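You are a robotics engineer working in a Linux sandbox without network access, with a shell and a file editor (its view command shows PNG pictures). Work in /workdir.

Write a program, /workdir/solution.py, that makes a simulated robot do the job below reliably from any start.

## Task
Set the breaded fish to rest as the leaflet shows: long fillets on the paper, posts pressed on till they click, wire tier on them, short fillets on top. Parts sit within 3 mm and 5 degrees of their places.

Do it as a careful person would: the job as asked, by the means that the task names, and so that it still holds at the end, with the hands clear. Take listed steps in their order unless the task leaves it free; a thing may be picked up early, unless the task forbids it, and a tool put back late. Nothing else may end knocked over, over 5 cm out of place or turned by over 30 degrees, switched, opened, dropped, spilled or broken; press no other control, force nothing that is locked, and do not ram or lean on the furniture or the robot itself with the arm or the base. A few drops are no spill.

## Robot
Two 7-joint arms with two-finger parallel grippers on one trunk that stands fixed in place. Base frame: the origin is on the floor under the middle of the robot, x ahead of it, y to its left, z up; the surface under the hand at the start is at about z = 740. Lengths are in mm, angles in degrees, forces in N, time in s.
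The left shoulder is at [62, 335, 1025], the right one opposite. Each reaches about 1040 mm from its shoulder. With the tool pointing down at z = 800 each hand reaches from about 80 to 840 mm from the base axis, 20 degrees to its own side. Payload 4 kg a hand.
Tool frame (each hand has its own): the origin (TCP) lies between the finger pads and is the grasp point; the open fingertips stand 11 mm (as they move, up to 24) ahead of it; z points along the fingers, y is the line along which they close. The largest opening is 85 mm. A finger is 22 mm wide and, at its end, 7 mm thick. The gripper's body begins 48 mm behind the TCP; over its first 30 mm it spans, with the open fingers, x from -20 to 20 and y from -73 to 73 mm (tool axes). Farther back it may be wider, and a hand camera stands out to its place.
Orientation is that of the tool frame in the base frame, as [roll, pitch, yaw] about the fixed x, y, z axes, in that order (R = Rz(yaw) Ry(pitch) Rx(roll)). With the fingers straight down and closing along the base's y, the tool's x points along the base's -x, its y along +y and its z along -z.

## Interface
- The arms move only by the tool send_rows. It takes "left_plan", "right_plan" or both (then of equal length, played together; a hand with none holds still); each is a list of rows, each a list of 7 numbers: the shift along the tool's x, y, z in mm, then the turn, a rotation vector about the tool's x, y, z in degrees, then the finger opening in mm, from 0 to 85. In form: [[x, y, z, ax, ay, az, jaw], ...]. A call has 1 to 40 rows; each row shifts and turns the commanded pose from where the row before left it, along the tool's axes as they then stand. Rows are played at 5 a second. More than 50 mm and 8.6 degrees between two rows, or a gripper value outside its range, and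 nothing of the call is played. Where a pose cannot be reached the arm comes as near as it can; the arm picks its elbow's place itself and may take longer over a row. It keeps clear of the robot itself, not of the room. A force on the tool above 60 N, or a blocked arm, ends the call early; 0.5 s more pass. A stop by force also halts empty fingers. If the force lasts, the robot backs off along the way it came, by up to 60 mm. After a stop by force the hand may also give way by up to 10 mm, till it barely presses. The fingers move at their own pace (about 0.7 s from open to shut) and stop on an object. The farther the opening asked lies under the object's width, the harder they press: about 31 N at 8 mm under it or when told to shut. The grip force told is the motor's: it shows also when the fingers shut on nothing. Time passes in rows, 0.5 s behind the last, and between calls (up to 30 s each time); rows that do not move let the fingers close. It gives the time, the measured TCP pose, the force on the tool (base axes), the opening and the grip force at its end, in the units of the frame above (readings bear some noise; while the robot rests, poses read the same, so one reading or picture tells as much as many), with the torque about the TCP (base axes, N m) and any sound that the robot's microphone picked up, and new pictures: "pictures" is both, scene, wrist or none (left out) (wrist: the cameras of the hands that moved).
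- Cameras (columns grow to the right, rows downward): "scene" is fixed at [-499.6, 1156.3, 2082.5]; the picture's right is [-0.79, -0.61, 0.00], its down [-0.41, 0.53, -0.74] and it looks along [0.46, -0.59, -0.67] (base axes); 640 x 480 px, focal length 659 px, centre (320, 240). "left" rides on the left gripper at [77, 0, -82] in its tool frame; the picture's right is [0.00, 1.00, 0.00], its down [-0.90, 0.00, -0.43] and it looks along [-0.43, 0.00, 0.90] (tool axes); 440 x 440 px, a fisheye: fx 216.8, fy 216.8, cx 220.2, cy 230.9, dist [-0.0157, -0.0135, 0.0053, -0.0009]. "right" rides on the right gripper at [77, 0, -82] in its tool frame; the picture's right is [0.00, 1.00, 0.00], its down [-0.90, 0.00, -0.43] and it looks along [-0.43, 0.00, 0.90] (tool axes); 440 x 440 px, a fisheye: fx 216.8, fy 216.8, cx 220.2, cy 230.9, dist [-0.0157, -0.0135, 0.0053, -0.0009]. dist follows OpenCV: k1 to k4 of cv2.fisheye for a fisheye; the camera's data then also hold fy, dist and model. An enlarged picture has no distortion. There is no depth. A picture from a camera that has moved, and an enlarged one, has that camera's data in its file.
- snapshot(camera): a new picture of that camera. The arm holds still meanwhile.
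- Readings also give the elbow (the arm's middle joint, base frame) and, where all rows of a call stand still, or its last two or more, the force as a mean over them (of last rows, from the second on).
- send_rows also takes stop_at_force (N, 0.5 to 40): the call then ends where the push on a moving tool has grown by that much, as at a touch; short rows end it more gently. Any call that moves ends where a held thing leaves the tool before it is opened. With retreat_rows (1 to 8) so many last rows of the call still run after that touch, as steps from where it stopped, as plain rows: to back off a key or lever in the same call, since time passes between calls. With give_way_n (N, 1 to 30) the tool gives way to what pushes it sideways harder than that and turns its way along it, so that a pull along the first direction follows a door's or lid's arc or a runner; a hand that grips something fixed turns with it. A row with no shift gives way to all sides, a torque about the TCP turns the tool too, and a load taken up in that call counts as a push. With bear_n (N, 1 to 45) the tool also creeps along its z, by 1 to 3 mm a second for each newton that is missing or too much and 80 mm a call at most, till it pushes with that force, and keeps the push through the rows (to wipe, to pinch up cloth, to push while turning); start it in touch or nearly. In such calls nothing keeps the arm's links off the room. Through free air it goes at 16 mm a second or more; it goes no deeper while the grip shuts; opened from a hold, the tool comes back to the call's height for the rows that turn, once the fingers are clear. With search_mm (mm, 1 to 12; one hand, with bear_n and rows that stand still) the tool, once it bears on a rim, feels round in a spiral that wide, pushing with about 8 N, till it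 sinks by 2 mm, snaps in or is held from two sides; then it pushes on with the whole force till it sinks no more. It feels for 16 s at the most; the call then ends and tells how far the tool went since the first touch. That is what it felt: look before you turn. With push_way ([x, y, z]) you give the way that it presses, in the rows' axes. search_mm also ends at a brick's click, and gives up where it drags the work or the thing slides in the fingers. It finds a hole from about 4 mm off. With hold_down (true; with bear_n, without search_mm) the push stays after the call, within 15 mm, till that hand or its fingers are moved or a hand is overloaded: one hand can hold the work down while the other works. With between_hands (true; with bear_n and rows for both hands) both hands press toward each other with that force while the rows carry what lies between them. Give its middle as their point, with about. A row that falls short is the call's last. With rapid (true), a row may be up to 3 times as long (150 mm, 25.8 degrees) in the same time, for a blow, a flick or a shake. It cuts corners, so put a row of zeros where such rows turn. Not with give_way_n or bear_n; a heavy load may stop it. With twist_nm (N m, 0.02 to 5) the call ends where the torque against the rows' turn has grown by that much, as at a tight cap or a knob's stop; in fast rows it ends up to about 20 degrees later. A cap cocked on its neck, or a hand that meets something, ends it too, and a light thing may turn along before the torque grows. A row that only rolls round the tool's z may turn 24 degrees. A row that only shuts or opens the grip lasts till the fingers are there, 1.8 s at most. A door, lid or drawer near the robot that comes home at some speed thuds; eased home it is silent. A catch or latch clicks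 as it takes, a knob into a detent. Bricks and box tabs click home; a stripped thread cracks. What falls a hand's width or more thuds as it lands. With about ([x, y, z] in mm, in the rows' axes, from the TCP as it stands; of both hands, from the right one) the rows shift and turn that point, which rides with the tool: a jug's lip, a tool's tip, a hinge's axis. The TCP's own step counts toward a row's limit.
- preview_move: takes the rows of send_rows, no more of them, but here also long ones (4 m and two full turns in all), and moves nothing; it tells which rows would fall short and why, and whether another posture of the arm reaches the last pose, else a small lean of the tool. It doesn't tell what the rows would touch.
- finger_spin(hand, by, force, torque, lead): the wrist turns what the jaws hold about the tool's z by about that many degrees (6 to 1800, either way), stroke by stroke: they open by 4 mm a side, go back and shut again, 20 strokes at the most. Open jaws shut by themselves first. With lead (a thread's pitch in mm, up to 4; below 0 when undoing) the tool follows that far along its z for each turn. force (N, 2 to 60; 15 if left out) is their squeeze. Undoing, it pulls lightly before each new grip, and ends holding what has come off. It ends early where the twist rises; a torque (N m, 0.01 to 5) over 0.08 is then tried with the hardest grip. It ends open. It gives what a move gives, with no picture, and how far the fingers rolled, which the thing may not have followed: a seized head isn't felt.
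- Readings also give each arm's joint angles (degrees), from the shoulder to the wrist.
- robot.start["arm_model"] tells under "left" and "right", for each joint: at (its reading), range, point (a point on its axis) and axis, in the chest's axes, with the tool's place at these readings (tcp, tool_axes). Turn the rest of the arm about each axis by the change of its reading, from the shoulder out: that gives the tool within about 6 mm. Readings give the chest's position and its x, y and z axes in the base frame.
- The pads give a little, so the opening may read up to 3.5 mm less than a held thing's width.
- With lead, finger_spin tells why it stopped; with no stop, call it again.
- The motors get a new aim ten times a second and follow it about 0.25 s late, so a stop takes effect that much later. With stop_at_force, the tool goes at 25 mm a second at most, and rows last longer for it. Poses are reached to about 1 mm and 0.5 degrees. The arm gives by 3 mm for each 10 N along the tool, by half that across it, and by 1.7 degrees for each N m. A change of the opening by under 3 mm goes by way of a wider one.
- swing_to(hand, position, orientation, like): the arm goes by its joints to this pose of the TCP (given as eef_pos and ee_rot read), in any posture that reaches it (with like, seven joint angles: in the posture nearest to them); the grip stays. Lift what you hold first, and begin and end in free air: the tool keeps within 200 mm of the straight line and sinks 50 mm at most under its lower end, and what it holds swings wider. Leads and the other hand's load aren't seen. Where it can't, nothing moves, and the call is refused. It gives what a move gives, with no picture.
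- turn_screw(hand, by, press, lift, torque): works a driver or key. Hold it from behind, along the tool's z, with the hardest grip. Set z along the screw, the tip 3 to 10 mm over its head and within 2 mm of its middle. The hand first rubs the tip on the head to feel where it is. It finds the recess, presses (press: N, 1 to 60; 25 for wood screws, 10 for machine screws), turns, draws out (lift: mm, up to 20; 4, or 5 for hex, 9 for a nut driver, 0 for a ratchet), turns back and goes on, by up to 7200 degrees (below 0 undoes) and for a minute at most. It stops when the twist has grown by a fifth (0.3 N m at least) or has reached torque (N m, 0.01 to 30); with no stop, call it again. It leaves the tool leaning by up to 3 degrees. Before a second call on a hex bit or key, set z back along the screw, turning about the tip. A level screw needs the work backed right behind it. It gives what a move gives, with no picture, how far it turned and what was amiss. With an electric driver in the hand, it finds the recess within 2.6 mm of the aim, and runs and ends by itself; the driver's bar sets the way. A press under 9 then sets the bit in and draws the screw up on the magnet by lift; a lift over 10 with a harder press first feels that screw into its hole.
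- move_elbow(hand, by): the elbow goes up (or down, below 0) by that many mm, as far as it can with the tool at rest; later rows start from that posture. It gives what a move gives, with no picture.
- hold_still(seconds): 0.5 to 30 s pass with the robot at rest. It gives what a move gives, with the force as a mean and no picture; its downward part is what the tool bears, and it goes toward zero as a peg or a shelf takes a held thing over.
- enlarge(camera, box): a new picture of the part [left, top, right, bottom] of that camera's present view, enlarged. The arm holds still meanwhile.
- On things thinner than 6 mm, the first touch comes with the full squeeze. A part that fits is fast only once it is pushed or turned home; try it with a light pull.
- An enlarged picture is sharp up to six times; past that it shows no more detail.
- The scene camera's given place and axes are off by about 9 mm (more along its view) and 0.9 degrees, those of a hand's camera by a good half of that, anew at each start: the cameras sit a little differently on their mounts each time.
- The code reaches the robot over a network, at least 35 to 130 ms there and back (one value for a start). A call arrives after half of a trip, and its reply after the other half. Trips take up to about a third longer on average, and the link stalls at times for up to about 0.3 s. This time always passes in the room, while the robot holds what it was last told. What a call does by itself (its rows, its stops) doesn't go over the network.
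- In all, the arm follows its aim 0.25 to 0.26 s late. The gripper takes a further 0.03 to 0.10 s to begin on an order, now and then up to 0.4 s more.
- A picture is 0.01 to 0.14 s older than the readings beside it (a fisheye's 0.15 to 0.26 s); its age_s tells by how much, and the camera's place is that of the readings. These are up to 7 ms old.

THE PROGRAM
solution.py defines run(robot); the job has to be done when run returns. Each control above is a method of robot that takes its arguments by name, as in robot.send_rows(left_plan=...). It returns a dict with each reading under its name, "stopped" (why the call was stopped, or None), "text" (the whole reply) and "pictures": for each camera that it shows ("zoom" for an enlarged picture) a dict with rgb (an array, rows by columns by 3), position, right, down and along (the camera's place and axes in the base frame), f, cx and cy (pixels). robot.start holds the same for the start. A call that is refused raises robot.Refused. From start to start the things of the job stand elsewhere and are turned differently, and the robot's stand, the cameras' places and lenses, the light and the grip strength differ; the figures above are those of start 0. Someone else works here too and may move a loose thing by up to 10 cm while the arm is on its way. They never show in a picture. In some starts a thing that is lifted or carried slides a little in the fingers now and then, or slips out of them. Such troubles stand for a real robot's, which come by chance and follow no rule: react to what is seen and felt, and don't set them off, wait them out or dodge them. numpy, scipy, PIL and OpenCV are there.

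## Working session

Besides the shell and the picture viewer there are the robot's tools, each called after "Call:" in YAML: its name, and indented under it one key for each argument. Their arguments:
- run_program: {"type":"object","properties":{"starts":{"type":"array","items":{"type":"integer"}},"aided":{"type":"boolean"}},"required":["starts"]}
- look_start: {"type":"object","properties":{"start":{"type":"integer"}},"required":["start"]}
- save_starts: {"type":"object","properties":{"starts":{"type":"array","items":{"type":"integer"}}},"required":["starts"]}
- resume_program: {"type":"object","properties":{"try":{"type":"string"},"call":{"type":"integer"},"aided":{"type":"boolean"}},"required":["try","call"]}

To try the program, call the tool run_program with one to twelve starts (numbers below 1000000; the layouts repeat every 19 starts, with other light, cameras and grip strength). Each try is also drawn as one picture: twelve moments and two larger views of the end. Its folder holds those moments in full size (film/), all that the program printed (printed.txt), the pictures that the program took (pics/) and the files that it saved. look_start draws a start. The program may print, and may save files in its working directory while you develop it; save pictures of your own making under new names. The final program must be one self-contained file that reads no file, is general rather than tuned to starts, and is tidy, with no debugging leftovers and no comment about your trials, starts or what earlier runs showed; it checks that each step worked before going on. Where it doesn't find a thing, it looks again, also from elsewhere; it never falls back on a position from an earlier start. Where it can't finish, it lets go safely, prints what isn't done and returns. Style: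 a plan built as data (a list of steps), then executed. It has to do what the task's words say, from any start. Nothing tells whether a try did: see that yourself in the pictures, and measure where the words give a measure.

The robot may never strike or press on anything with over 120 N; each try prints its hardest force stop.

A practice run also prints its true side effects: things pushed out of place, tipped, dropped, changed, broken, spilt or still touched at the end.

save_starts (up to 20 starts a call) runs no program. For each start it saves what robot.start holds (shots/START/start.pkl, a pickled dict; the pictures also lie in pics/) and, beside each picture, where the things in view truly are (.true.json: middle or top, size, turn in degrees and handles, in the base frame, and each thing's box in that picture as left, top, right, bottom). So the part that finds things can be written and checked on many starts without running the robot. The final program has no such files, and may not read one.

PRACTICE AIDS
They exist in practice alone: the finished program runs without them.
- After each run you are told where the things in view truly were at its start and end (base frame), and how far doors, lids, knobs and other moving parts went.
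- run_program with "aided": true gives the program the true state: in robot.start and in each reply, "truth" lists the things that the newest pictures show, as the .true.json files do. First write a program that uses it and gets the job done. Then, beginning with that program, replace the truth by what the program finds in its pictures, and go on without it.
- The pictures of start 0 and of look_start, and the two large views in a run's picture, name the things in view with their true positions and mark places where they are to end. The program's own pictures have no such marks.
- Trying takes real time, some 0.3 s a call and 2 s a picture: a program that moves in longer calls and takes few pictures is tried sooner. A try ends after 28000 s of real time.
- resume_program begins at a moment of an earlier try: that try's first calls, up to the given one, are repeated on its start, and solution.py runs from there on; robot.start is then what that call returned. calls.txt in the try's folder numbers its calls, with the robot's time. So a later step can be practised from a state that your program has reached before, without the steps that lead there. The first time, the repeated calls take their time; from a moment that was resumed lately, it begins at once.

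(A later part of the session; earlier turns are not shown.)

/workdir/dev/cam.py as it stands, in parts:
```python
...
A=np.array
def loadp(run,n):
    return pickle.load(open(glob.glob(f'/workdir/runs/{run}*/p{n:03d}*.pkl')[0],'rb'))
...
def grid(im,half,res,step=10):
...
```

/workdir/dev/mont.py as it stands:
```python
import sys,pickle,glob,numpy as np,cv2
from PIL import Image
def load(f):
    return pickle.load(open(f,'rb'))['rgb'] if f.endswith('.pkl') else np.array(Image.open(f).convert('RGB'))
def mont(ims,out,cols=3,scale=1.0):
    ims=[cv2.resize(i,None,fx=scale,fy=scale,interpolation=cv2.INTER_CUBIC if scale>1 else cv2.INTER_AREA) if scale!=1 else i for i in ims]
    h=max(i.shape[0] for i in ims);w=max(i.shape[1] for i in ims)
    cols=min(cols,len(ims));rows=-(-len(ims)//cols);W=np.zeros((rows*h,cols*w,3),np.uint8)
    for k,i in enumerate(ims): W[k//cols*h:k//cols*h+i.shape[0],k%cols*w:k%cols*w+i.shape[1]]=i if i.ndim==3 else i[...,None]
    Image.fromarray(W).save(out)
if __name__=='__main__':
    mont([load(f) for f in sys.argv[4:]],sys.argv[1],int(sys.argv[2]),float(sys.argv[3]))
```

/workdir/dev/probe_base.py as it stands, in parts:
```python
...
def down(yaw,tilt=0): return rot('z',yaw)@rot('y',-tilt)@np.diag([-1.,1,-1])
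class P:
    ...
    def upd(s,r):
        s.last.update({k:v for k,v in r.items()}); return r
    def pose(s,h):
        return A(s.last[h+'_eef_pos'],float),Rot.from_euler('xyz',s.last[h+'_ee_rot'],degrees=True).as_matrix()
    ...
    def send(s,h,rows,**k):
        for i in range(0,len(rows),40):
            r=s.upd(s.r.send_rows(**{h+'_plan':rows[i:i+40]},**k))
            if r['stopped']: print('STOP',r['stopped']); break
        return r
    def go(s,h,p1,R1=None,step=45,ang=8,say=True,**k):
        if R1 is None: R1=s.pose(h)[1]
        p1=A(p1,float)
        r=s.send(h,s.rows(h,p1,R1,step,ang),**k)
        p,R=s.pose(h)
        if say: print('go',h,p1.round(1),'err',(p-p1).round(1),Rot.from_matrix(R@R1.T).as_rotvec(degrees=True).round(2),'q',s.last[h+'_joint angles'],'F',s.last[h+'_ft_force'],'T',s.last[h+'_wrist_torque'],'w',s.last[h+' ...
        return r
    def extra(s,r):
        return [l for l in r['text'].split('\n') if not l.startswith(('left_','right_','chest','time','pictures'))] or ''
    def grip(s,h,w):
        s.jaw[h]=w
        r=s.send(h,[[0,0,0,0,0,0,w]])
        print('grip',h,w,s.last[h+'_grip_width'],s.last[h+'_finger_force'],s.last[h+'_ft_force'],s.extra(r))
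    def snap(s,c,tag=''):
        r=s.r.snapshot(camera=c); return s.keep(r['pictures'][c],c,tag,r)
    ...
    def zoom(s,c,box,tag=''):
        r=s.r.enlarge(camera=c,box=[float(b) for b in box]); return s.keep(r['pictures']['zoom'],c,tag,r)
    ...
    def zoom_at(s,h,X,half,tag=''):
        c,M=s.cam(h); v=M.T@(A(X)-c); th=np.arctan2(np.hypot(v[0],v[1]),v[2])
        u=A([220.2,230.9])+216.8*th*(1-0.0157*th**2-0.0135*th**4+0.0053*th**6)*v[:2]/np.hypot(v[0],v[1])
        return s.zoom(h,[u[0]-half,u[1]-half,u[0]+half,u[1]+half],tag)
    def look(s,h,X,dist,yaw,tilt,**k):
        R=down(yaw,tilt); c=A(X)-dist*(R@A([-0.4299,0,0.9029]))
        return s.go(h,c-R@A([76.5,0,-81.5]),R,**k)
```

View /workdir/my/a.png

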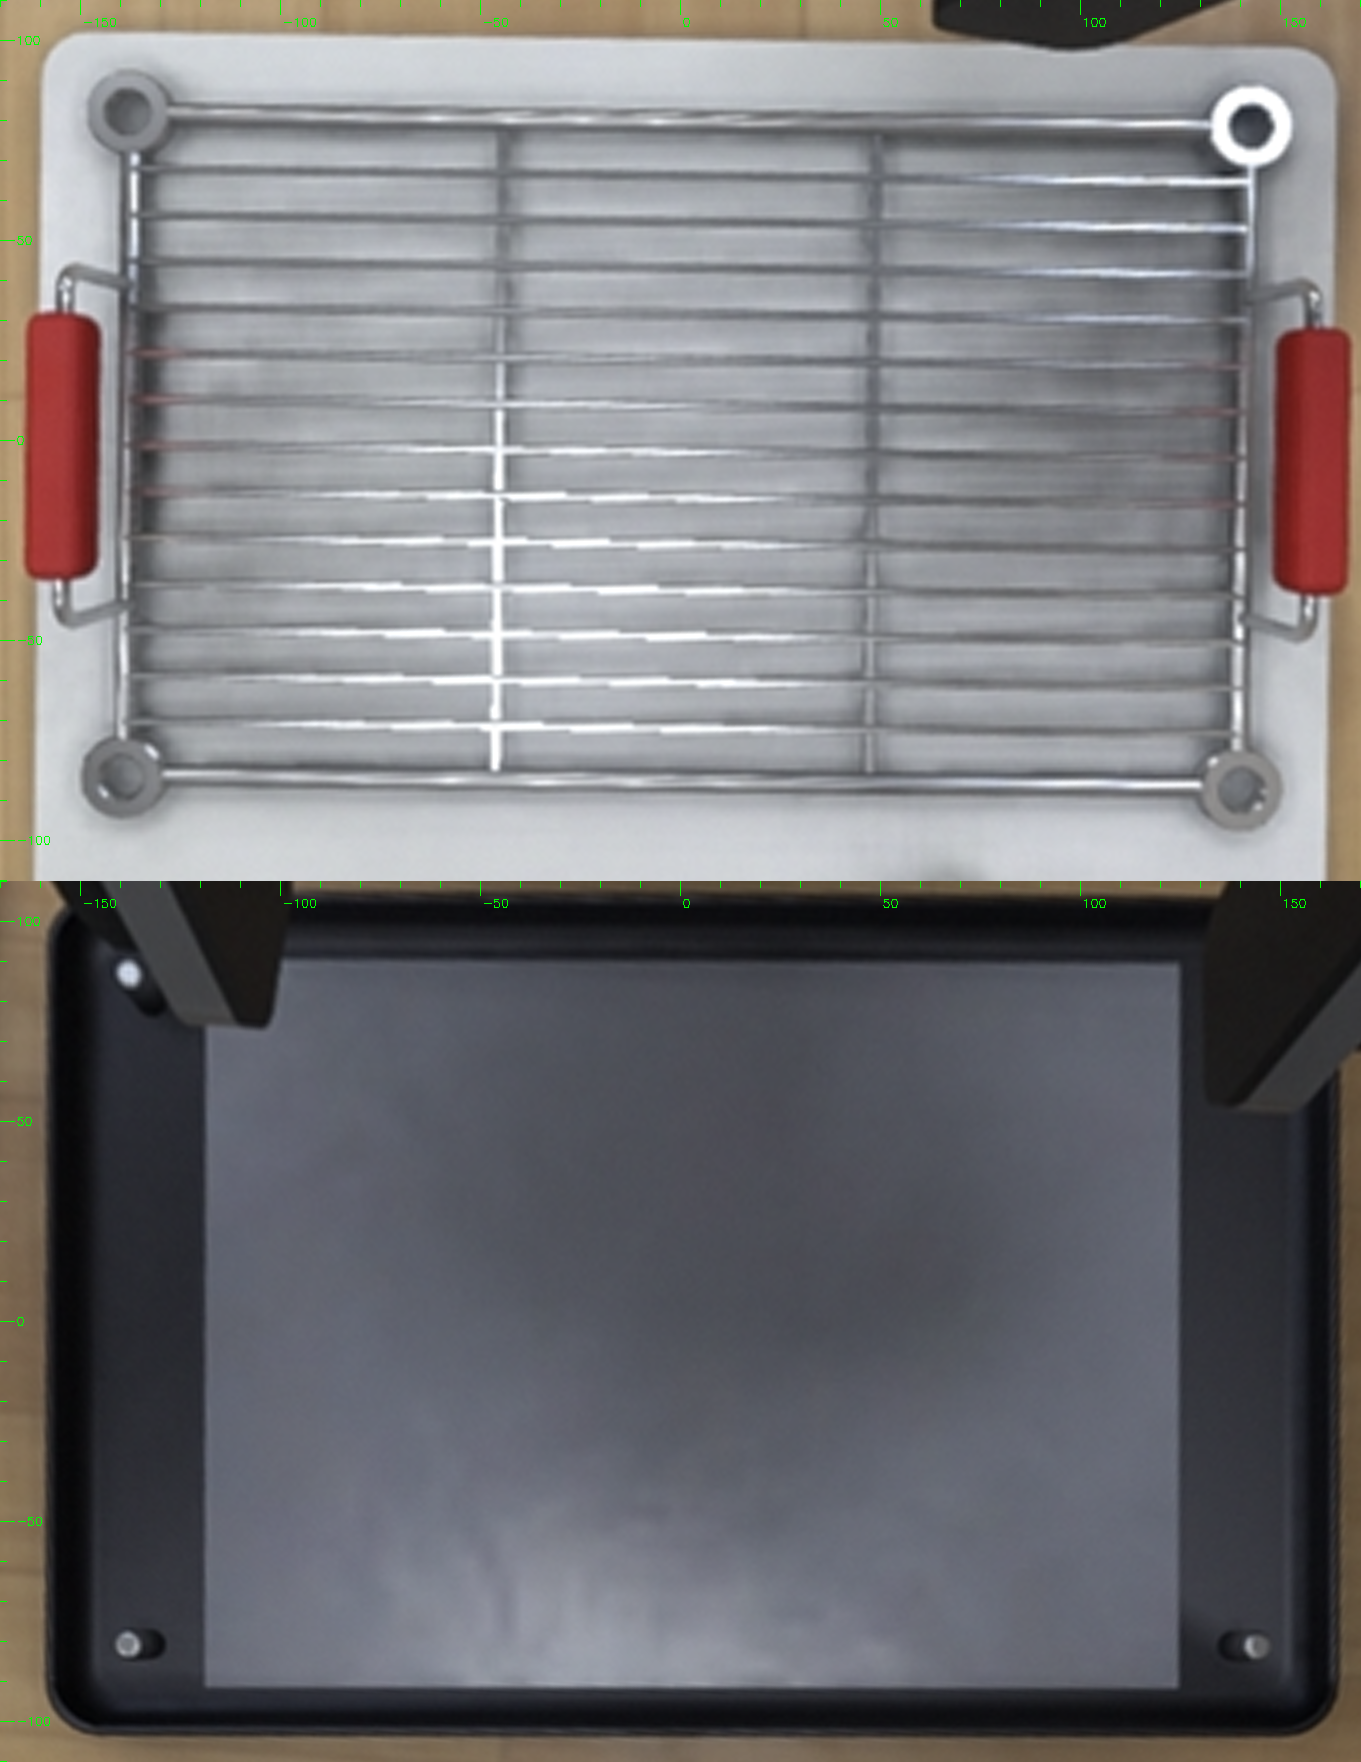

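```bash
cd /workdir/dev; cat > leaf.py <<'EOF'
from cam import *
from mont import mont
from scipy.optimize import minimize
from scipy.ndimage import map_coordinates as mc
p=loadp('004',3);g=p['rgb'].astype(float).mean(2)
pts=(A([[634,145],[1016,146],[1017,374],[627,373]])-[572,0])/1.3
def asym(c):
    a=np.linspace(0,np.pi,40);r=np.arange(1,10,.5)[:,None]
    d=mc(g,[c[1]+r*np.sin(a),c[0]+r*np.cos(a)],order=3)-mc(g,[c[1]-r*np.sin(a),c[0]-r*np.cos(a)],order=3)
    return (d**2).mean()
pts=A([minimize(asym,c,method='Nelder-Mead',options=dict(initial_simplex=c+A([[0,0],[.7,0],[0,.7]]))).x for c in pts]);print(pts)
W=A([[140,-83],[-140,-83],[-140,83],[140,83]])
res=.2;half=(170,110)
H=cv2.getPerspectiveTransform(pts.astype('f4'),np.c_[(W[:,0]+170)/res,(110-W[:,1])/res].astype('f4'))
im=cv2.warpPerspective(p['rgb'],H,(1701,1101),flags=cv2.INTER_CUBIC)
f=im.astype(float);m=((f[...,0]-f[...,2])>35)&(f[...,1]>f[...,2]+15)
m=cv2.morphologyEx(m.astype('u1'),cv2.MORPH_CLOSE,np.ones((31,1),'u1'))
n,l,st,ce=cv2.connectedComponentsWithStats(m)
for s,c in zip(st[1:],ce[1:]):
    if s[4]>5000: print('x',s[0]*res-170,(s[0]+s[2]-1)*res-170,'mid',(s[0]+s[2]/2-.5)*res-170,'cen',c[0]*res-170,'y',110-s[1]*res,110-(s[1]+s[3]-1)*res)
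mont([grid(np.clip(f*1.6,0,255).astype('u1'),half,res)],'../my/a.png',1)
EOF
python3 leaf.py
```

```text
[[ 47.2724288  111.78291878]
 [340.76193991 112.58715171]
 [342.67057881 288.43846611]
 [ 41.99539709 286.49414761]]
x -108.6 -70.39999999999999 mid -89.5 cen -88.97978291832425 y 67.19999999999999 -67.60000000000002
x -48.599999999999994 -10.399999999999977 mid -29.5 cen -28.702787781511745 y 67.19999999999999 -67.4
x 11.200000000000017 49.60000000000002 mid 30.400000000000006 cen 30.618704236731816 y 67.19999999999999 -67.4
x 71.4 109.60000000000002 mid 90.5 cen 90.96901247900172 y 67.19999999999999 -67.20000000000002
```

View /workdir/my/a.png

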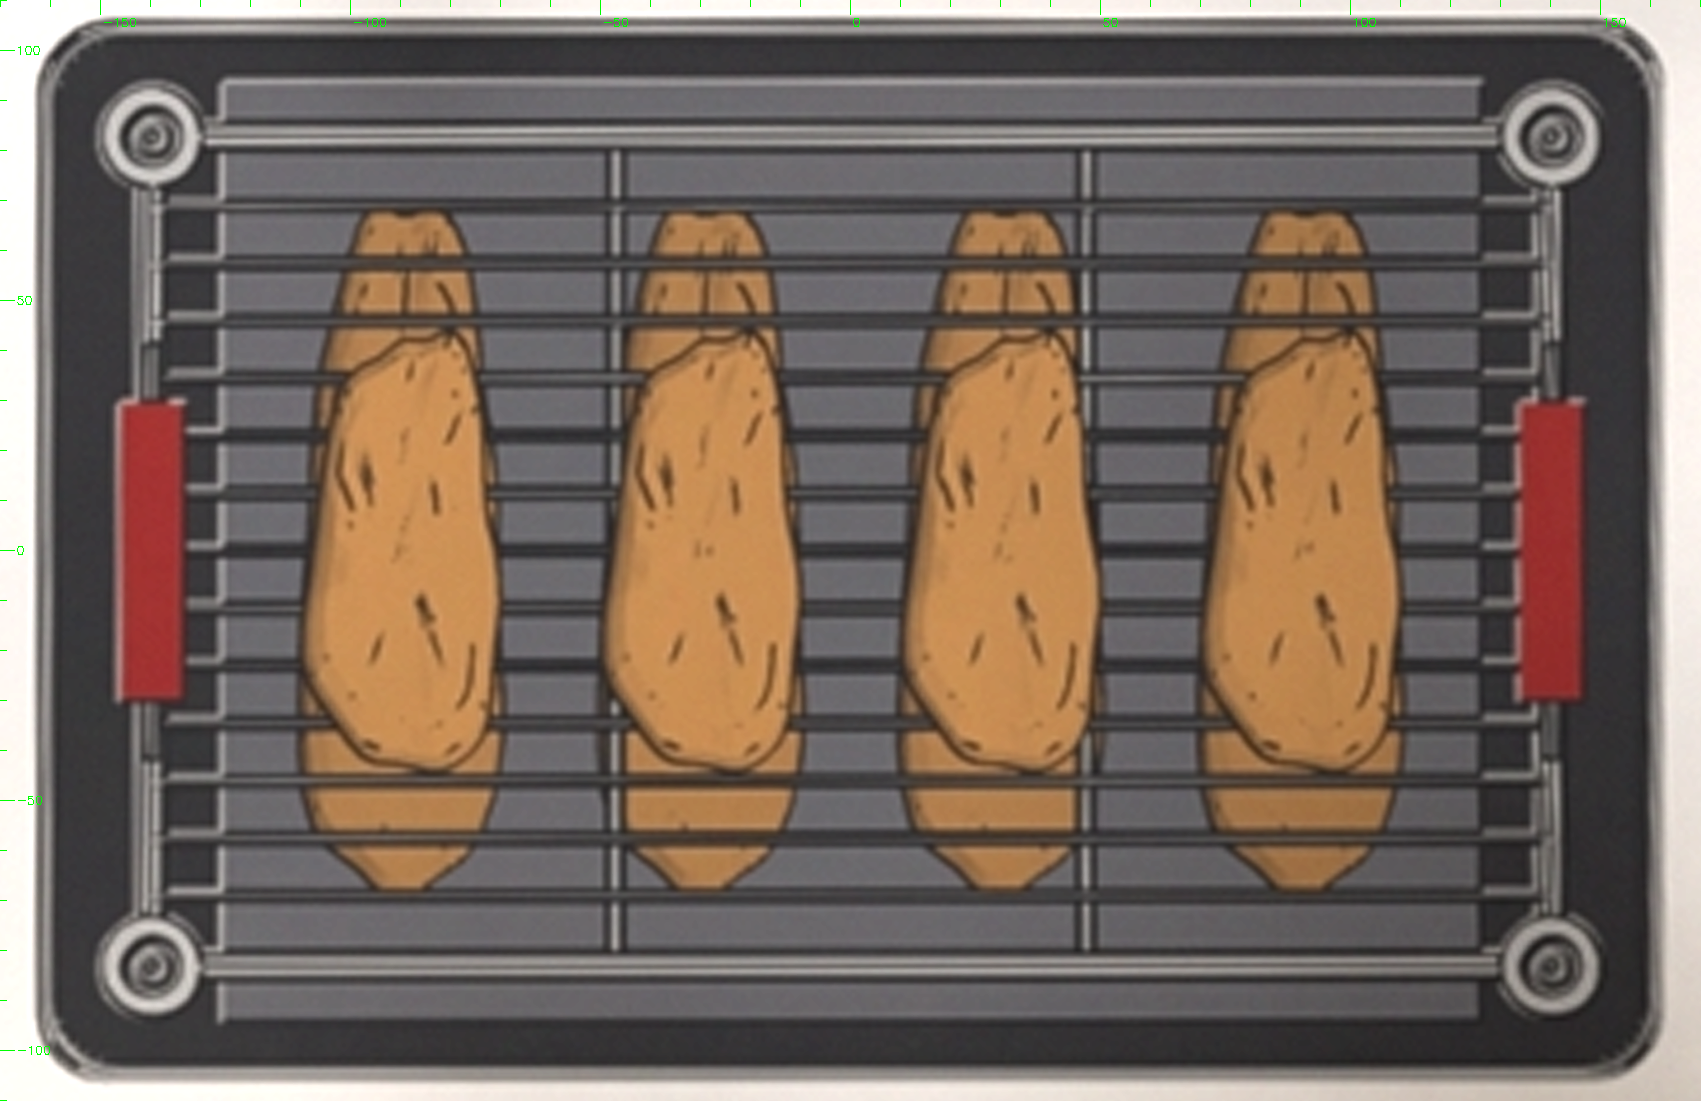

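```bash
cd /workdir/dev && cat > p2.py <<'EOF'
def run(robot):
    s=P(robot)
    def hold(h,t=0.5):
        r=s.upd(robot.hold_still(seconds=t)); print('hold',s.last[h+'_eef_pos'],s.last[h+'_ee_rot'],s.last[h+'_ft_force'],s.last[h+'_wrist_torque'],s.last[h+'_grip_width'],s.extra(r))
    def truth(n):
        r=robot.snapshot(camera='scene'); print([(t['centre'],t['yaw'],t['tilt'],t['foot_top_z']) for t in r['truth'] if n in t['name']])
    h='right'
    s.jaw[h]=56
    s.go(h,[526,-148,860],down(3))
    for i in range(3): hold(h)
    s.go(h,[526,-148,785],down(3))
    s.go(h,[526,-148,765],down(3),stop_at_force=4)
    hold(h)
    s.go(h,[526,-148,777],down(3))
    s.snap(h,'pre')
    s.grip(h,37); s.grip(h,33); s.grip(h,25)
    s.snap(h,'held')
    s.go(h,[526,-148,830],down(3)); hold(h,1); s.snap(h,'held'); truth('long')
    s.go(h,[434.3,20.2,830],down(4)); s.snap(h,'held');s.zoom(h,[130,150,310,330],'held')
    s.go(h,[434.3,20.2,775],down(4))
    s.go(h,[434.3,20.2,755],down(4),stop_at_force=3); hold(h)
    s.grip(h,52)
    s.go(h,[434.3,20.2,880],down(4)); truth('long'); s.snap(h,'placed')
    s.go(h,[434.3,-220.2,950],down(4))
    h='left'; s.jaw[h]=45
    s.go(h,[502,358,880],down(0)); s.snap(h,'post')
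    s.go(h,[502,358,796],down(0)); hold(h)
    s.grip(h,0)
    s.go(h,[502,358,850],down(0)); hold(h,1); s.snap(h,'post')
    s.go(h,[501,255.5,815],down(0)); hold(h); s.snap(h,'post'); s.zoom(h,[160,180,280,300],'post'); truth('post')
    s.go(h,[501,255.5,780],down(0),stop_at_force=4); hold(h)
    for i in range(8):
        p,R=s.pose(h)
        r=s.send(h,[[0,0,1.5,0,0,0,0]]+[[0]*7]*2); print(s.last[h+'_eef_pos'],s.last[h+'_ft_force'],s.last[h+'_wrist_torque'],s.extra(r))
        if s.last[h+'_ft_force'][2]>35: break
    s.zoom(h,[160,180,280,300],'post'); truth('post')
    s.grip(h,45)
    s.go(h,[501,255.5,900],down(0)); truth('post')
    s.jaw[h]=45
    s.go(h,[304,484.4,900],down(89))
    s.go(h,[304,484.4,795],down(89)); s.snap(h,'tier')
    s.grip(h,0)
    for z in (800,810,830,870):
        s.go(h,[304,484.4,z],down(89)); hold(h,1); truth('tier')
    s.snap(h,'tier'); hold(h,5); truth('tier')
    s.go(h,[304,484.4,795],down(89),stop_at_force=6); s.grip(h,45); s.go(h,[304,484.4,900],down(89))
EOF
cat probe_base.py p2.py > ../solution.py
```

```text
(no output)
```

Call:
run_program:
  starts: [5]
  aided: true

```text
start 5: the program ran to its end; ended at 83 s after 78 calls; force stops 0; side effects: none; picture: runs/005_start5/film.png
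truly, at the start (base frame, mm): lined resting pan middle [428.0, 110.0, 750.0], turned -86.0 degrees; upper wire tier middle [444.0, 482.0, 769.0], turned -1.0 degrees; long breaded fillet middle [526.0, -148.0, 762.0], turned -87.0 degrees; long breaded fillet middle [518.0, -216.0, 762.0], turned 88.0 degrees; long breaded fillet middle [526.0, -284.0, 762.0], turned -92.0 degrees; long breaded fillet middle [518.0, -352.0, 762.0], turned 93.0 degrees; short breaded fillet middle [379.0, -148.0, 762.0], turned -87.0 degrees; short breaded fillet middle [356.0, -375.0, 762.0], turned -72.0 degrees; short breaded fillet middle [379.0, -284.0, 762.0], turned -92.0 degrees; short breaded fillet middle [508.0, -445.0, 750.0], turned -144.0 degrees; rack post middle [275.0, 103.0, 776.0], turned 50.0 degrees; rack post middle [655.0, 426.0, 776.0], turned -26.0 degrees; rack post middle [647.0, 358.0, 776.0], turned 93.0 degrees; rack post middle [502.0, 358.0, 784.0], turned -49.0 degrees; black dredging tray middle [460.0, -250.0, 756.0], turned -90.0 degrees; resting stand leaflet middle [806.0, -7.0, 873.0], turned -77.0 degrees
truly, at the end (base frame, mm): lined resting pan middle [428.0, 110.0, 750.0], turned -86.0 degrees; upper wire tier middle [444.0, 481.0, 769.0], turned -1.0 degrees; long breaded fillet middle [434.0, 20.0, 757.0], turned -86.0 degrees; long breaded fillet middle [518.0, -216.0, 762.0], turned 88.0 degrees; long breaded fillet middle [526.0, -284.0, 762.0], turned -92.0 degrees; long breaded fillet middle [518.0, -352.0, 762.0], turned 93.0 degrees; short breaded fillet middle [379.0, -148.0, 762.0], turned -87.0 degrees; short breaded fillet middle [356.0, -375.0, 762.0], turned -72.0 degrees; short breaded fillet middle [379.0, -284.0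, 762.0], turned -92.0 degrees; short breaded fillet middle [508.0, -445.0, 750.0], turned -144.0 degrees; rack post middle [275.0, 103.0, 776.0], turned 50.0 degrees; rack post middle [655.0, 426.0, 776.0], turned -26.0 degrees; rack post middle [647.0, 358.0, 776.0], turned 93.0 degrees; rack post middle [500.0, 256.0, 783.0], turned -49.0 degrees; black dredging tray middle [460.0, -250.0, 756.0], turned -90.0 degrees; white drying board middle [443.0, 447.0, 750.0], turned -91.0 degrees
107.0] F [-0.6, -0.4, -2.4] T [0.07, 0.1, -0.07] w 12.5 20.9 t 61.4 ["left joints allow a turn about the tool's z of: [130.0, -360.0]"]
hold [303.9, 484.9, 798.6] [179.9, 0.2, -91.0] [0.2, -0.7, -2.1] [0.07, 0.1, 0.01] 12.5 
[([444.0, 482.0, 771.0], -1.0, 1, [748.0, 794.0])]
go left [304.  484.4 810. ] err [-1.1 -1.   1.1] [-0.3   0.21 -0.  ] q [-43.8, 24.5, -14.2, 133.4, 14.3, 23.8, 108.7] F [-0.3, -0.6, -2.7] T [0.03, 0.37, 0.01] w 13.5 20.7 t 63.9 ["left joints allow a turn about the tool's z of: [130.0, -360.0]"]
hold [302.8, 483.7, 811.3] [-179.9, -0.3, -91.0] [0.0, -0.4, -2.6] [0.01, 0.37, 0.0] 13.5 
[([442.0, 481.0, 781.0], -1.0, 2, [755.0, 807.0])]
go left [304.  484.4 830. ] err [ 0.7  0.8 -0.7] [-0.3  -0.09  0.  ] q [-46.2, 21.7, -16.6, 132.1, 12.5, 27.7, 110.6] F [-0.8, -0.6, -2.7] T [0.01, 0.36, -0.03] w 13.5 20.8 t 66.5 ["left joints allow a turn about the tool's z of: [130.0, -360.0]"]
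hold [304.8, 485.3, 829.0] [-179.9, -0.3, -91.0] [-0.3, -0.2, -3.3] [-0.01, 0.37, 0.01] 13.5 
[([444.0, 482.0, 799.0], -1.0, 2, [772.0, 825.0])]
go left [304.  484.4 870. ] err [ 0.  -1.5  0.1] [ 0.3  -0.01 -0.  ] q [-48.6, 15.2, -19.7, 129.3, 8.9, 36.6, 113.2] F [0.4, 0.1, -1.9] T [0.03, 0.41, 0.01] w 13.6 21.1 t 69.0 ["left joints allow a turn about the tool's z of: [140.0, -360.0]"]
hold [303.8, 483.2, 870.1] [-180.0, 0.2, -91.0] [-0.2, -0.4, -2.2] [0.04, 0.39, 0.02] 13.6 
[([442.0, 480.0, 834.0], -1.0, 4, [803.0, 866.0])]
hold [303.8, 483.2, 870.1] [-180.0, 0.2, -91.0] [0.4, -0.8, -3.3] [0.0, 0.36, 0.02] 13.6 
[([442.0, 480.0, 834.0], -1.0, 4, [803.0, 866.0])]
STOP stopped in row 2 (left hand): the force on the tool changed by as much as was asked; the commanded pose now lies on the row's line, as far along as the tool got
go left [304.  484.4 795. ] err [0.3 0.1 1.7] [ 0.2 -0.2 -0. ] q [-42.2, 26.8, -12.5, 134.5, 17.0, 19.7, 106.0] F [-0.6, 0.5, -1.3] T [0.08, 0.07, 0.09] w 12.6 21.2 t 80.5 ["left joints allow a turn about the tool's z of: [130.0, -360.0]", "stopped in row 2 (left hand): the force on the tool changed by as much as was asked; the commanded pose now lies on the row's line, as far along as the tool got"]
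grip left 45 45.7 0.0 [0.1, 0.1, 0.4] ["left joints allow a turn about the tool's z of: [130.0, -360.0]"]
go left [304.  484.4 900. ] err [0.6 0.1 1.3] [-0.  -0.  -0.1] q [-51.7, 11.4, -22.1, 125.9, 6.2, 43.7, 116.5] F [0.0, 0.5, 0.5] T [0.03, -0.02, -0.01] w 45.7 0.1 t 82.9 ["left joints allow a turn about the tool's z of: [140.0, -310.0]"]
```

```bash
cd /workdir/runs/005_start5; sed -E 's/\["(left|right) joints allow[^"]*"(, )?/[/; s/ q \[[^]]*\]//' printed.txt | head -62 | cut -c1-260; python3 ../../dev/mont.py ../../my/a.png 4 1 p001* p002* p004* p005* p007* p008* p009* p010* p011* p012*; ls *.pkl
```

```text
go right [ 526. -148.  860.] err [-0.8 -0.2  1.1] [ 0.21 -0.19 -0.2 ] F [0.4, 0.1, 0.0] T [0.01, 0.01, -0.01] w 56.4 0.0 t 2.5 []
hold [525.1, -148.0, 860.9] [179.8, 0.1, -177.1] [0.0, 0.5, -0.8] [0.01, -0.02, -0.01] 56.4 
hold [525.1, -148.0, 860.9] [179.8, 0.1, -177.1] [-0.9, 0.7, -0.7] [0.01, -0.01, 0.02] 56.4 
hold [525.1, -148.0, 860.9] [179.8, 0.1, -177.1] [-0.1, 0.0, -0.4] [-0.01, 0.0, 0.0] 56.4 
go right [ 526. -148.  785.] err [-0.3 -0.2  0.5] [-0.4   0.08  0.3 ] F [-0.6, 0.2, 1.3] T [0.01, 0.0, -0.01] w 56.4 0.0 t 6.8 []
STOP stopped in row 1 (right hand): the force on the tool changed by as much as was asked; the commanded pose now lies on the row's line, as far along as the tool got
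go right [ 526. -148.  765.] err [ 1.  -0.2  6.5] [-0.  -0.  -0.2] F [-0.2, 0.7, 0.5] T [-0.04, 0.04, 0.0] w 56.4 0.1 t 8.2 ["stopped in row 1 (right hand): the force on the tool changed by as much as was asked; the commanded pose now lies on the row's line, a
hold [527.2, -148.2, 771.5] [179.9, 0.0, -177.2] [-0.9, -0.7, -0.2] [-0.03, -0.01, -0.04] 56.4 
go right [ 526. -148.  777.] err [-0.1  0.8 -1.3] [ 0.1   0.01 -0.2 ] F [0.8, 0.9, -0.5] T [-0.03, 0.0, 0.0] w 56.4 0.1 t 10.9 []
grip right 37 37.9 1.3 [0.3, -0.4, 0.4] []
grip right 33 37.9 11.9 [-0.1, -0.4, 0.2] []
grip right 25 37.9 20.4 [0.0, 0.3, 0.4] []
go right [ 526. -148.  830.] err [-0.2  0.2 -0.9] [0.1  0.01 0.2 ] F [0.8, 0.1, -1.1] T [-0.04, -0.03, 0.04] w 37.9 19.7 t 15.9 []
hold [526.0, -148.1, 828.9] [179.9, 0.0, -176.9] [0.1, 0.5, -1.0] [0.02, -0.01, 0.0] 37.9 
[([526.0, -148.0, 815.0], -87.0, 0, [805.0, 826.0]), ([518.0, -216.0, 762.0], 88.0, 0, [752.0, 773.0]), ([526.0, -284.0, 762.0], -92.0, 0, [752.0, 773.0]), ([518.0, -352.0, 762.0], 93.0, 0, [752.0, 773.0])]
go right [434.3  20.2 830. ] err [ 0.4  0.5 -1.1] [-0.29 -0.12 -0.1 ] F [-0.5, -1.0, -0.7] T [0.07, 0.04, 0.05] w 37.9 20.1 t 19.3 []
go right [434.3  20.2 775. ] err [-0.7 -1.2 -0.2] [0.1  0.01 0.  ] F [-0.3, -0.1, 0.0] T [0.03, -0.01, 0.01] w 37.9 20.6 t 20.5 []
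STOP stopped in row 1 (right hand): the force on the tool changed by as much as was asked; the commanded pose now lies on the row's line, as far along as the tool got
go right [434.3  20.2 755. ] err [-0.8 -0.8 15.6] [ 0.09  0.11 -0.  ] F [-0.3, 1.2, 0.6] T [-0.01, 0.05, 0.02] w 37.9 20.4 t 21.7 ["stopped in row 1 (right hand): the force on the tool changed by as much as was asked; the commanded pose now lies on the row's l
hold [433.6, 19.4, 770.6] [179.9, -0.1, -176.0] [-0.8, -0.4, 0.2] [0.01, 0.03, 0.03] 37.9 
grip right 52 52.0 0.0 [-0.2, 0.0, 0.3] []
go right [434.3  20.2 880. ] err [ 0.7 -2.3  1.4] [0.2  0.01 0.  ] F [-1.2, 0.0, -0.7] T [-0.02, 0.0, -0.01] w 52.0 0.0 t 25.1 []
[([434.0, 20.0, 757.0], -86.0, 0, [746.0, 767.0]), ([518.0, -216.0, 762.0], 88.0, 0, [752.0, 773.0]), ([526.0, -284.0, 762.0], -92.0, 0, [752.0, 773.0]), ([518.0, -352.0, 762.0], 93.0, 0, [752.0, 773.0])]
go right [ 434.3 -220.2  950. ] err [-1.2  2.1  0.9] [-0.  -0.  -0.1] F [-0.7, -0.4, -0.1] T [0.01, 0.0, 0.0] w 52.0 0.1 t 27.2 []
go left [502. 358. 880.] err [-0.9 -0.3  0.6] [-0.  0. -0.] F [0.0, 0.0, -0.6] T [0.02, -0.01, 0.01] w 45.1 0.0 t 29.6 []
go left [502. 358. 796.] err [ 0.9 -1.  -0.3] [-0.1  0.1  0.1] F [-0.1, 0.1, -0.7] T [0.03, -0.01, 0.0] w 45.1 0.1 t 30.7 []
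hold [502.3, 357.6, 795.9] [-180.0, 0.0, 180.0] [0.5, 0.6, 0.4] [0.01, -0.03, -0.01] 45.1 
grip left 0 19.2 20.6 [0.0, -1.0, 3.1] []
go left [502. 358. 850.] err [ 0.2  1.1 -1. ] [-0.  0. -0.] F [-0.4, -0.2, -0.7] T [0.01, 0.0, 0.0] w 19.2 20.1 t 34.8 []
hold [502.4, 358.8, 848.7] [-180.0, 0.0, 180.0] [0.3, -0.3, 0.1] [0.01, 0.02, 0.01] 19.2 
go left [501.  255.5 815. ] err [-1.  -0.7  0.8] [0.2 0.  0.1] F [-0.9, -0.1, -0.2] T [-0.04, -0.02, 0.02] w 19.2 20.8 t 37.8 []
hold [499.8, 255.0, 816.1] [180.0, 0.0, 180.0] [-0.2, 0.0, -0.6] [0.03, 0.0, 0.01] 19.2 
[([275.0, 103.0, 776.0], 50.0, 0, [740.0, 812.0]), ([655.0, 426.0, 776.0], -26.0, 0, [740.0, 812.0]), ([647.0, 358.0, 776.0], 93.0, 0, [740.0, 812.0]), ([500.0, 255.0, 804.0], -49.0, 0, [768.0, 840.0])]
STOP stopped in row 1 (left hand): the force on the tool changed by as much as was asked; the commanded pose now lies on the row's line, as far along as the tool got
go left [501.  255.5 780. ] err [-0.8 -0.4 15.8] [ 0. -0. -0.] F [0.2, 0.7, 0.4] T [0.02, 0.03, 0.03] w 19.2 20.9 t 40.9 ["stopped in row 1 (left hand): the force on the tool changed by as much as was asked; the commanded pose now lies on the row's line, as fa
hold [500.3, 255.1, 795.9] [180.0, 0.0, 180.0] [0.3, -0.1, 0.9] [0.03, 0.01, 0.0] 19.2 
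[500.9, 255.3, 795.6] [-0.8, 0.2, 4.4] [0.03, 0.06, 0.0] []
[500.9, 255.3, 795.6] [-1.6, 0.7, 6.6] [0.04, 0.07, 0.0] []
[500.6, 255.6, 794.7] [-3.2, 0.8, 8.6] [-0.02, 0.15, 0.01] ['heard: snap']
[500.6, 255.6, 794.7] [-3.5, 0.9, 11.5] [0.01, 0.1, -0.03] []
[500.6, 255.6, 794.6] [-5.3, 1.6, 16.3] [-0.01, 0.12, -0.01] []
[500.6, 255.6, 794.6] [-5.4, 0.6, 18.6] [0.01, 0.16, 0.01] []
[500.7, 255.6, 794.6] [-6.6, 2.4, 21.9] [0.01, 0.19, -0.01] []
[500.7, 255.6, 794.5] [-8.0, 1.4, 24.3] [0.03, 0.23, 0.01] []
[([275.0, 103.0, 776.0], 50.0, 0, [740.0, 812.0]), ([655.0, 426.0, 776.0], -26.0, 0, [740.0, 812.0]), ([647.0, 358.0, 776.0], 93.0, 0, [740.0, 812.0]), ([500.0, 256.0, 783.0], -49.0, 0, [747.0, 819.0])]
grip left 45 44.7 0.0 [0.9, 0.9, -0.4] []
go left [501.  255.5 900. ] err [  0.1   0.3 -10.4] [ 0.1 -0.  -0. ] F [0.4, 0.2, 0.2] T [0.01, 0.01, 0.01] w 44.7 0.1 t 54.9 []
[([275.0, 103.0, 776.0], 50.0, 0, [740.0, 812.0]), ([655.0, 426.0, 776.0], -26.0, 0, [740.0, 812.0]), ([647.0, 358.0, 776.0], 93.0, 0, [740.0, 812.0]), ([500.0, 256.0, 783.0], -49.0, 0, [747.0, 819.0])]
go left [304.  484.4 900. ] err [ 0.7 -1.  -1.6] [-0.2  0.2  0.1] F [0.2, 1.4, 0.0] T [0.04, -0.01, 0.0] w 44.7 0.1 t 58.1 []
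go left [304.  484.4 795. ] err [-0.5  0.8  0.2] [ 0.1 -0.  -0. ] F [0.0, 0.1, 0.0] T [-0.03, -0.02, 0.02] w 44.7 0.0 t 59.3 []
grip left 0 12.5 21.0 [0.0, -0.4, -0.6] []
go left [304.  484.4 800. ] err [-0.4  0.4 -1.4] [0.21 0.3  0.  ] F [-0.6, -0.4, -2.4] T [0.07, 0.1, -0.07] w 12.5 20.9 t 61.4 []
hold [303.9, 484.9, 798.6] [179.9, 0.2, -91.0] [0.2, -0.7, -2.1] [0.07, 0.1, 0.01] 12.5 
[([444.0, 482.0, 771.0], -1.0, 1, [748.0, 794.0])]
go left [304.  484.4 810. ] err [-1.1 -1.   1.1] [-0.3   0.21 -0.  ] F [-0.3, -0.6, -2.7] T [0.03, 0.37, 0.01] w 13.5 20.7 t 63.9 []
hold [302.8, 483.7, 811.3] [-179.9, -0.3, -91.0] [0.0, -0.4, -2.6] [0.01, 0.37, 0.0] 13.5 
[([442.0, 481.0, 781.0], -1.0, 2, [755.0, 807.0])]
go left [304.  484.4 830. ] err [ 0.7  0.8 -0.7] [-0.3  -0.09  0.  ] F [-0.8, -0.6, -2.7] T [0.01, 0.36, -0.03] w 13.5 20.8 t 66.5 []
hold [304.8, 485.3, 829.0] [-179.9, -0.3, -91.0] [-0.3, -0.2, -3.3] [-0.01, 0.37, 0.01] 13.5 
[([444.0, 482.0, 799.0], -1.0, 2, [772.0, 825.0])]
go left [304.  484.4 870. ] err [ 0.  -1.5  0.1] [ 0.3  -0.01 -0.  ] F [0.4, 0.1, -1.9] T [0.03, 0.41, 0.01] w 13.6 21.1 t 69.0 []
hold [303.8, 483.2, 870.1] [-180.0, 0.2, -91.0] [-0.2, -0.4, -2.2] [0.04, 0.39, 0.02] 13.6 
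p001_pre.pkl
p002_held.pkl
p003_held.pkl
p004_held.pkl
p005_held.pkl
p006_placed.pkl
p007_post.pkl
p008_post.pkl
p009_post.pkl
p010_post.pkl
p011_post.pkl
p012_tier.pkl
p013_tier.pkl
```

View /workdir/my/a.png

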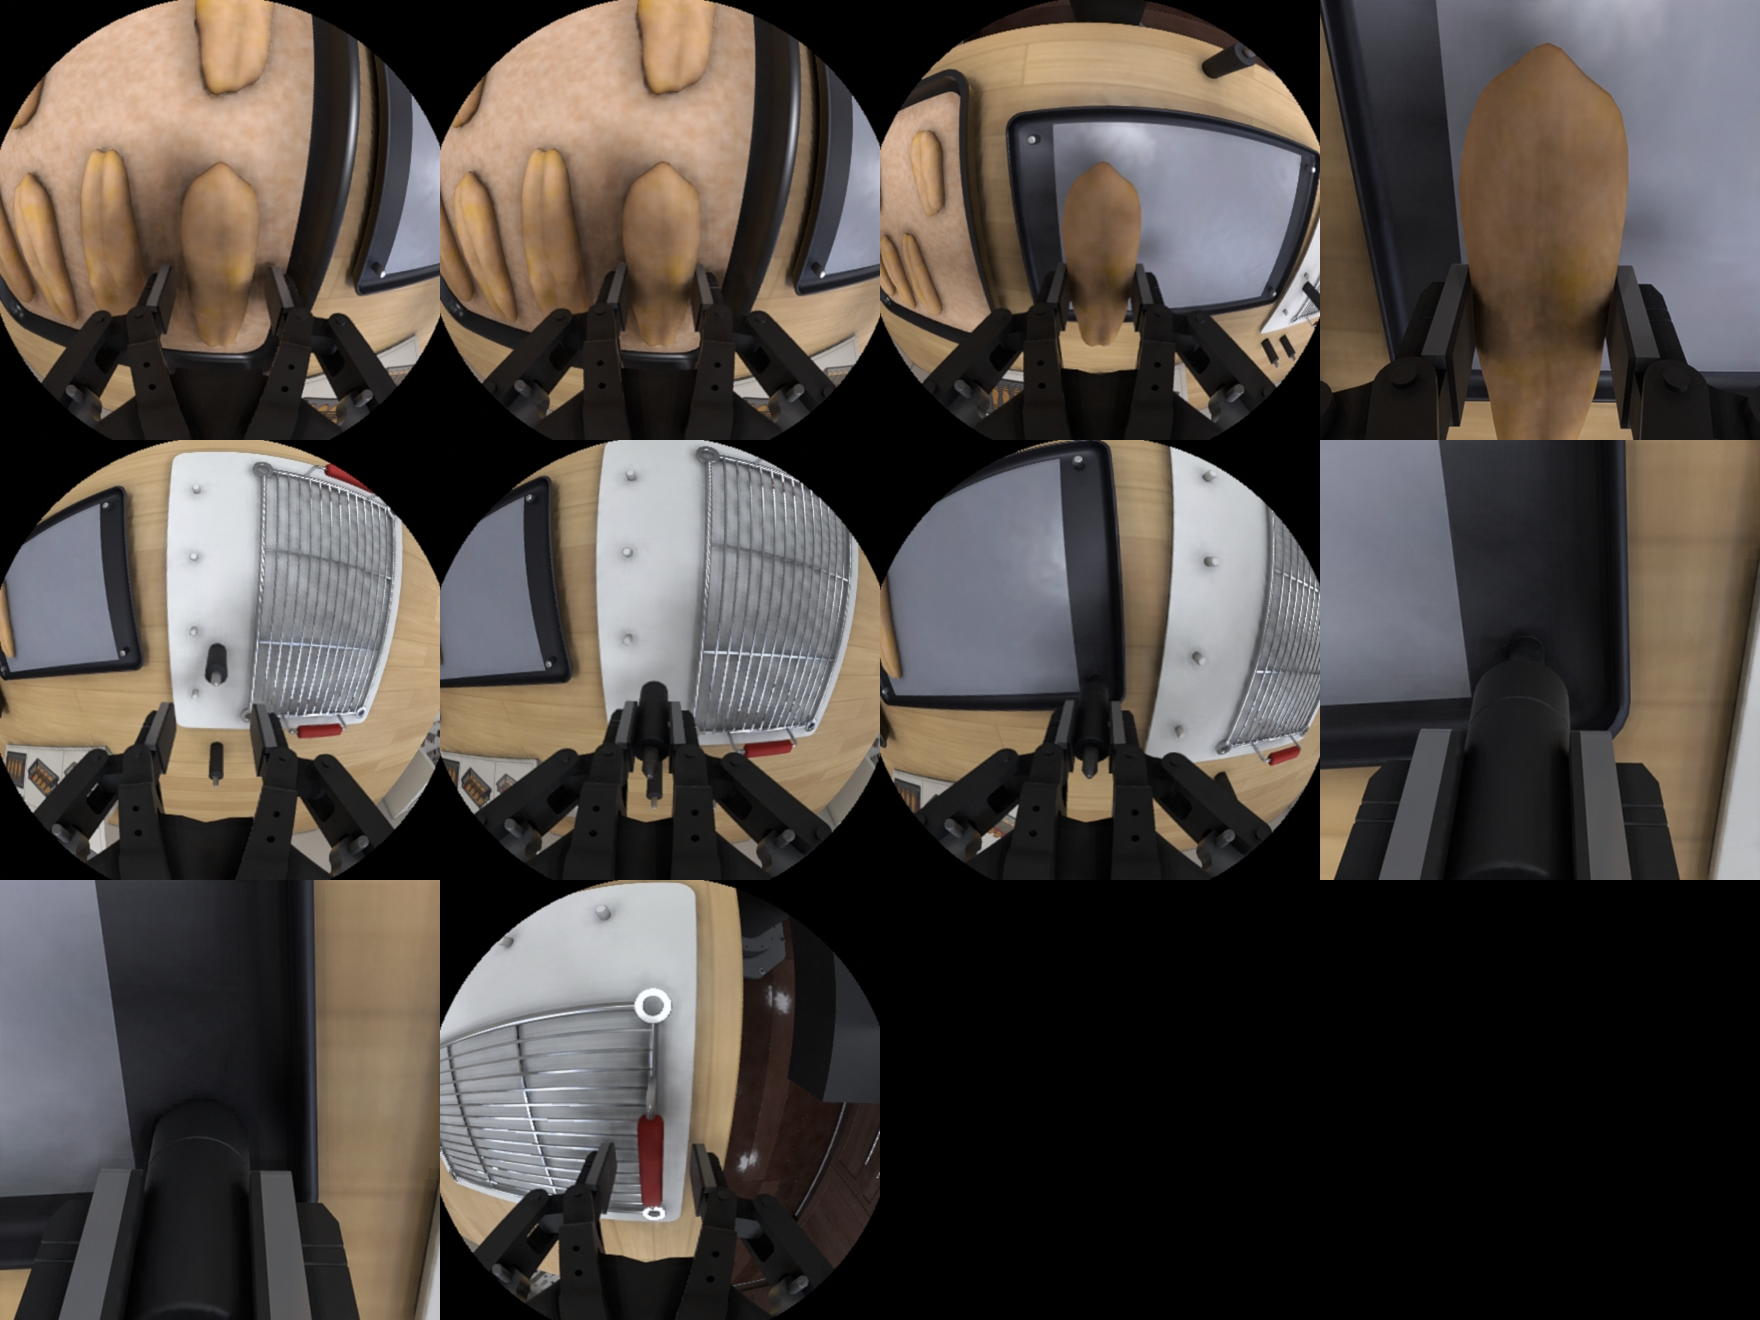

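```bash
cd /workdir/dev && python3 - <<'EOF'
s=open('probe_base.py').read()
s=s.replace("s.n=0\n","s.n=0; s.aim={h:s.pose(h) for h in s.jaw}\n",1)
s=s.replace("r=s.send(h,s.rows(h,p1,R1,step,ang),**k)","r=s.send(h,s.rows(h,p1,R1,step,ang,s.aim[h]),**k); s.aim[h]=s.pose(h) if r['stopped'] else (p1,R1)")
s=s.replace("if R1 is None: R1=s.pose(h)[1]","if R1 is None: R1=s.aim[h][1]")
s=s.replace("if not l.startswith(('left_','right_','chest','time','pictures'))","if not l.startswith(('left','right','chest','time','pictures','stopped'))")
s=s.replace("print('STOP',r['stopped'])","print('STOP',r['stopped'][:90])")
s+='''    def hold(s,h,t=0.5):
        r=s.upd(s.r.hold_still(seconds=t)); print('hold',s.last[h+'_eef_pos'],s.last[h+'_ee_rot'],s.last[h+'_ft_force'],s.last[h+'_wrist_torque'],s.last[h+'_grip_width'],s.extra(r))
    def truth(s,n,c='scene'):
        r=s.r.snapshot(camera=c); print(n,[(t['centre'],t['yaw'],t['tilt']) for t in r['truth'] if n in t['name']])
'''
open('probe_base.py','w').write(s)
EOF
cat > p3.py <<'EOF'
def run(robot):
    s=P(robot)
    s.hold('left',2); s.truth('post')
    h='right'
    for rows in ([[0,0,0,0,0,90,85]],[[0,0,0,0,0,-90,85]],[[-100,0,0,0,0,0,85],[-300,0,0,0,0,0,85]],[[0,450,0,0,0,0,85]]):
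        r=robot.preview_move(right_plan=rows); print({k:v for k,v in r.items() if k!='pictures'})
    s.go(h,[500,-350,1000],down(90)); s.go(h,[500,-350,1000],down(180))
    print(s.last['right_elbow'])
    r=s.upd(robot.move_elbow(hand=h,by=200)); print(r['text'])
    s.aim[h]=s.pose(h)
    for tgt in ([520,-300,900],[560,-330,880],[480,-280,890]):
        s.go(h,tgt,down(180))
        for i in range(3):
            e=A(tgt)-s.pose(h)[0]; s.go(h,s.aim[h][0]+e,say=False); print('   ',(s.pose(h)[0]-tgt).round(1))
        s.aim[h]=(s.aim[h][0],s.aim[h][1])
    # tray probing: tray centre (560,-300), +y edge at -142.5
    s.jaw[h]=0; s.go(h,[555,-180,830],down(180))
    for d in (35,28,24,20,16,12,8,2,-4,-8):
        y=-142.5-d
        s.go(h,[548,y,805],down(180),say=False); s.go(h,[548,y,770],down(180),stop_at_force=3,say=False); print('probe',d,s.last['right_eef_pos'],s.last['right_ft_force'])
        s.go(h,[548,y,805],down(180),say=False)
    s.go(h,[600,-480,830],down(180))
    s.go(h,[600,-490,790],down(180));s.go(h,[600,-490,750],down(180),stop_at_force=3); s.go(h,[600,-490,830],down(180))
    # drag
    s.go(h,[679,-480,830],down(180)); s.go(h,[679,-480,795],down(180)); s.go(h,[679,-480,770],down(180),stop_at_force=3)
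    r=s.send(h,[[0,0,0,0,0,0,0]]*3+[[0,3,0,0,0,0,0]]*10,bear_n=4); s.aim[h]=s.pose(h); print(s.last['right_eef_pos'],s.last['right_ft_force'],s.extra(r))
    s.jaw[h]=85; s.go(h,s.pose(h)[0]+[0,0,40],step=15);s.go(h,[620,-480,900]); s.truth('long',h); s.snap(h,'drag')
    s.go(h,[480,-300,1000],down(180)); s.snap(h,'tray')
    h='left'
    s.go(h,[560,230,900],down(0));s.hold(h); s.snap(h,'lying'); s.zoom_at(h,[529,227,750],60,'lying'); s.truth('post',h)
    # fingers seen from the other hand
    s.go(h,[450,120,950],down(90))
    s.go('right',[480,-250,1000],down(90)); s.look('right',[450,120,1000],300,90,55)
    for w in (85,50,20):
        s.grip(h,w); s.hold(h); s.zoom_at('right',[450,120,1000],70,'finger'); print(s.pose(h))
    s.zoom_at('right',[450,120,950],35,'finger')
    s.go(h,[450,120,950],down(0)); s.hold(h); s.zoom_at('right',[450,120,1050],110,'side'); print(s.pose(h))
EOF
cat probe_base.py p3.py > ../solution.py
```

```text
(no output)
```

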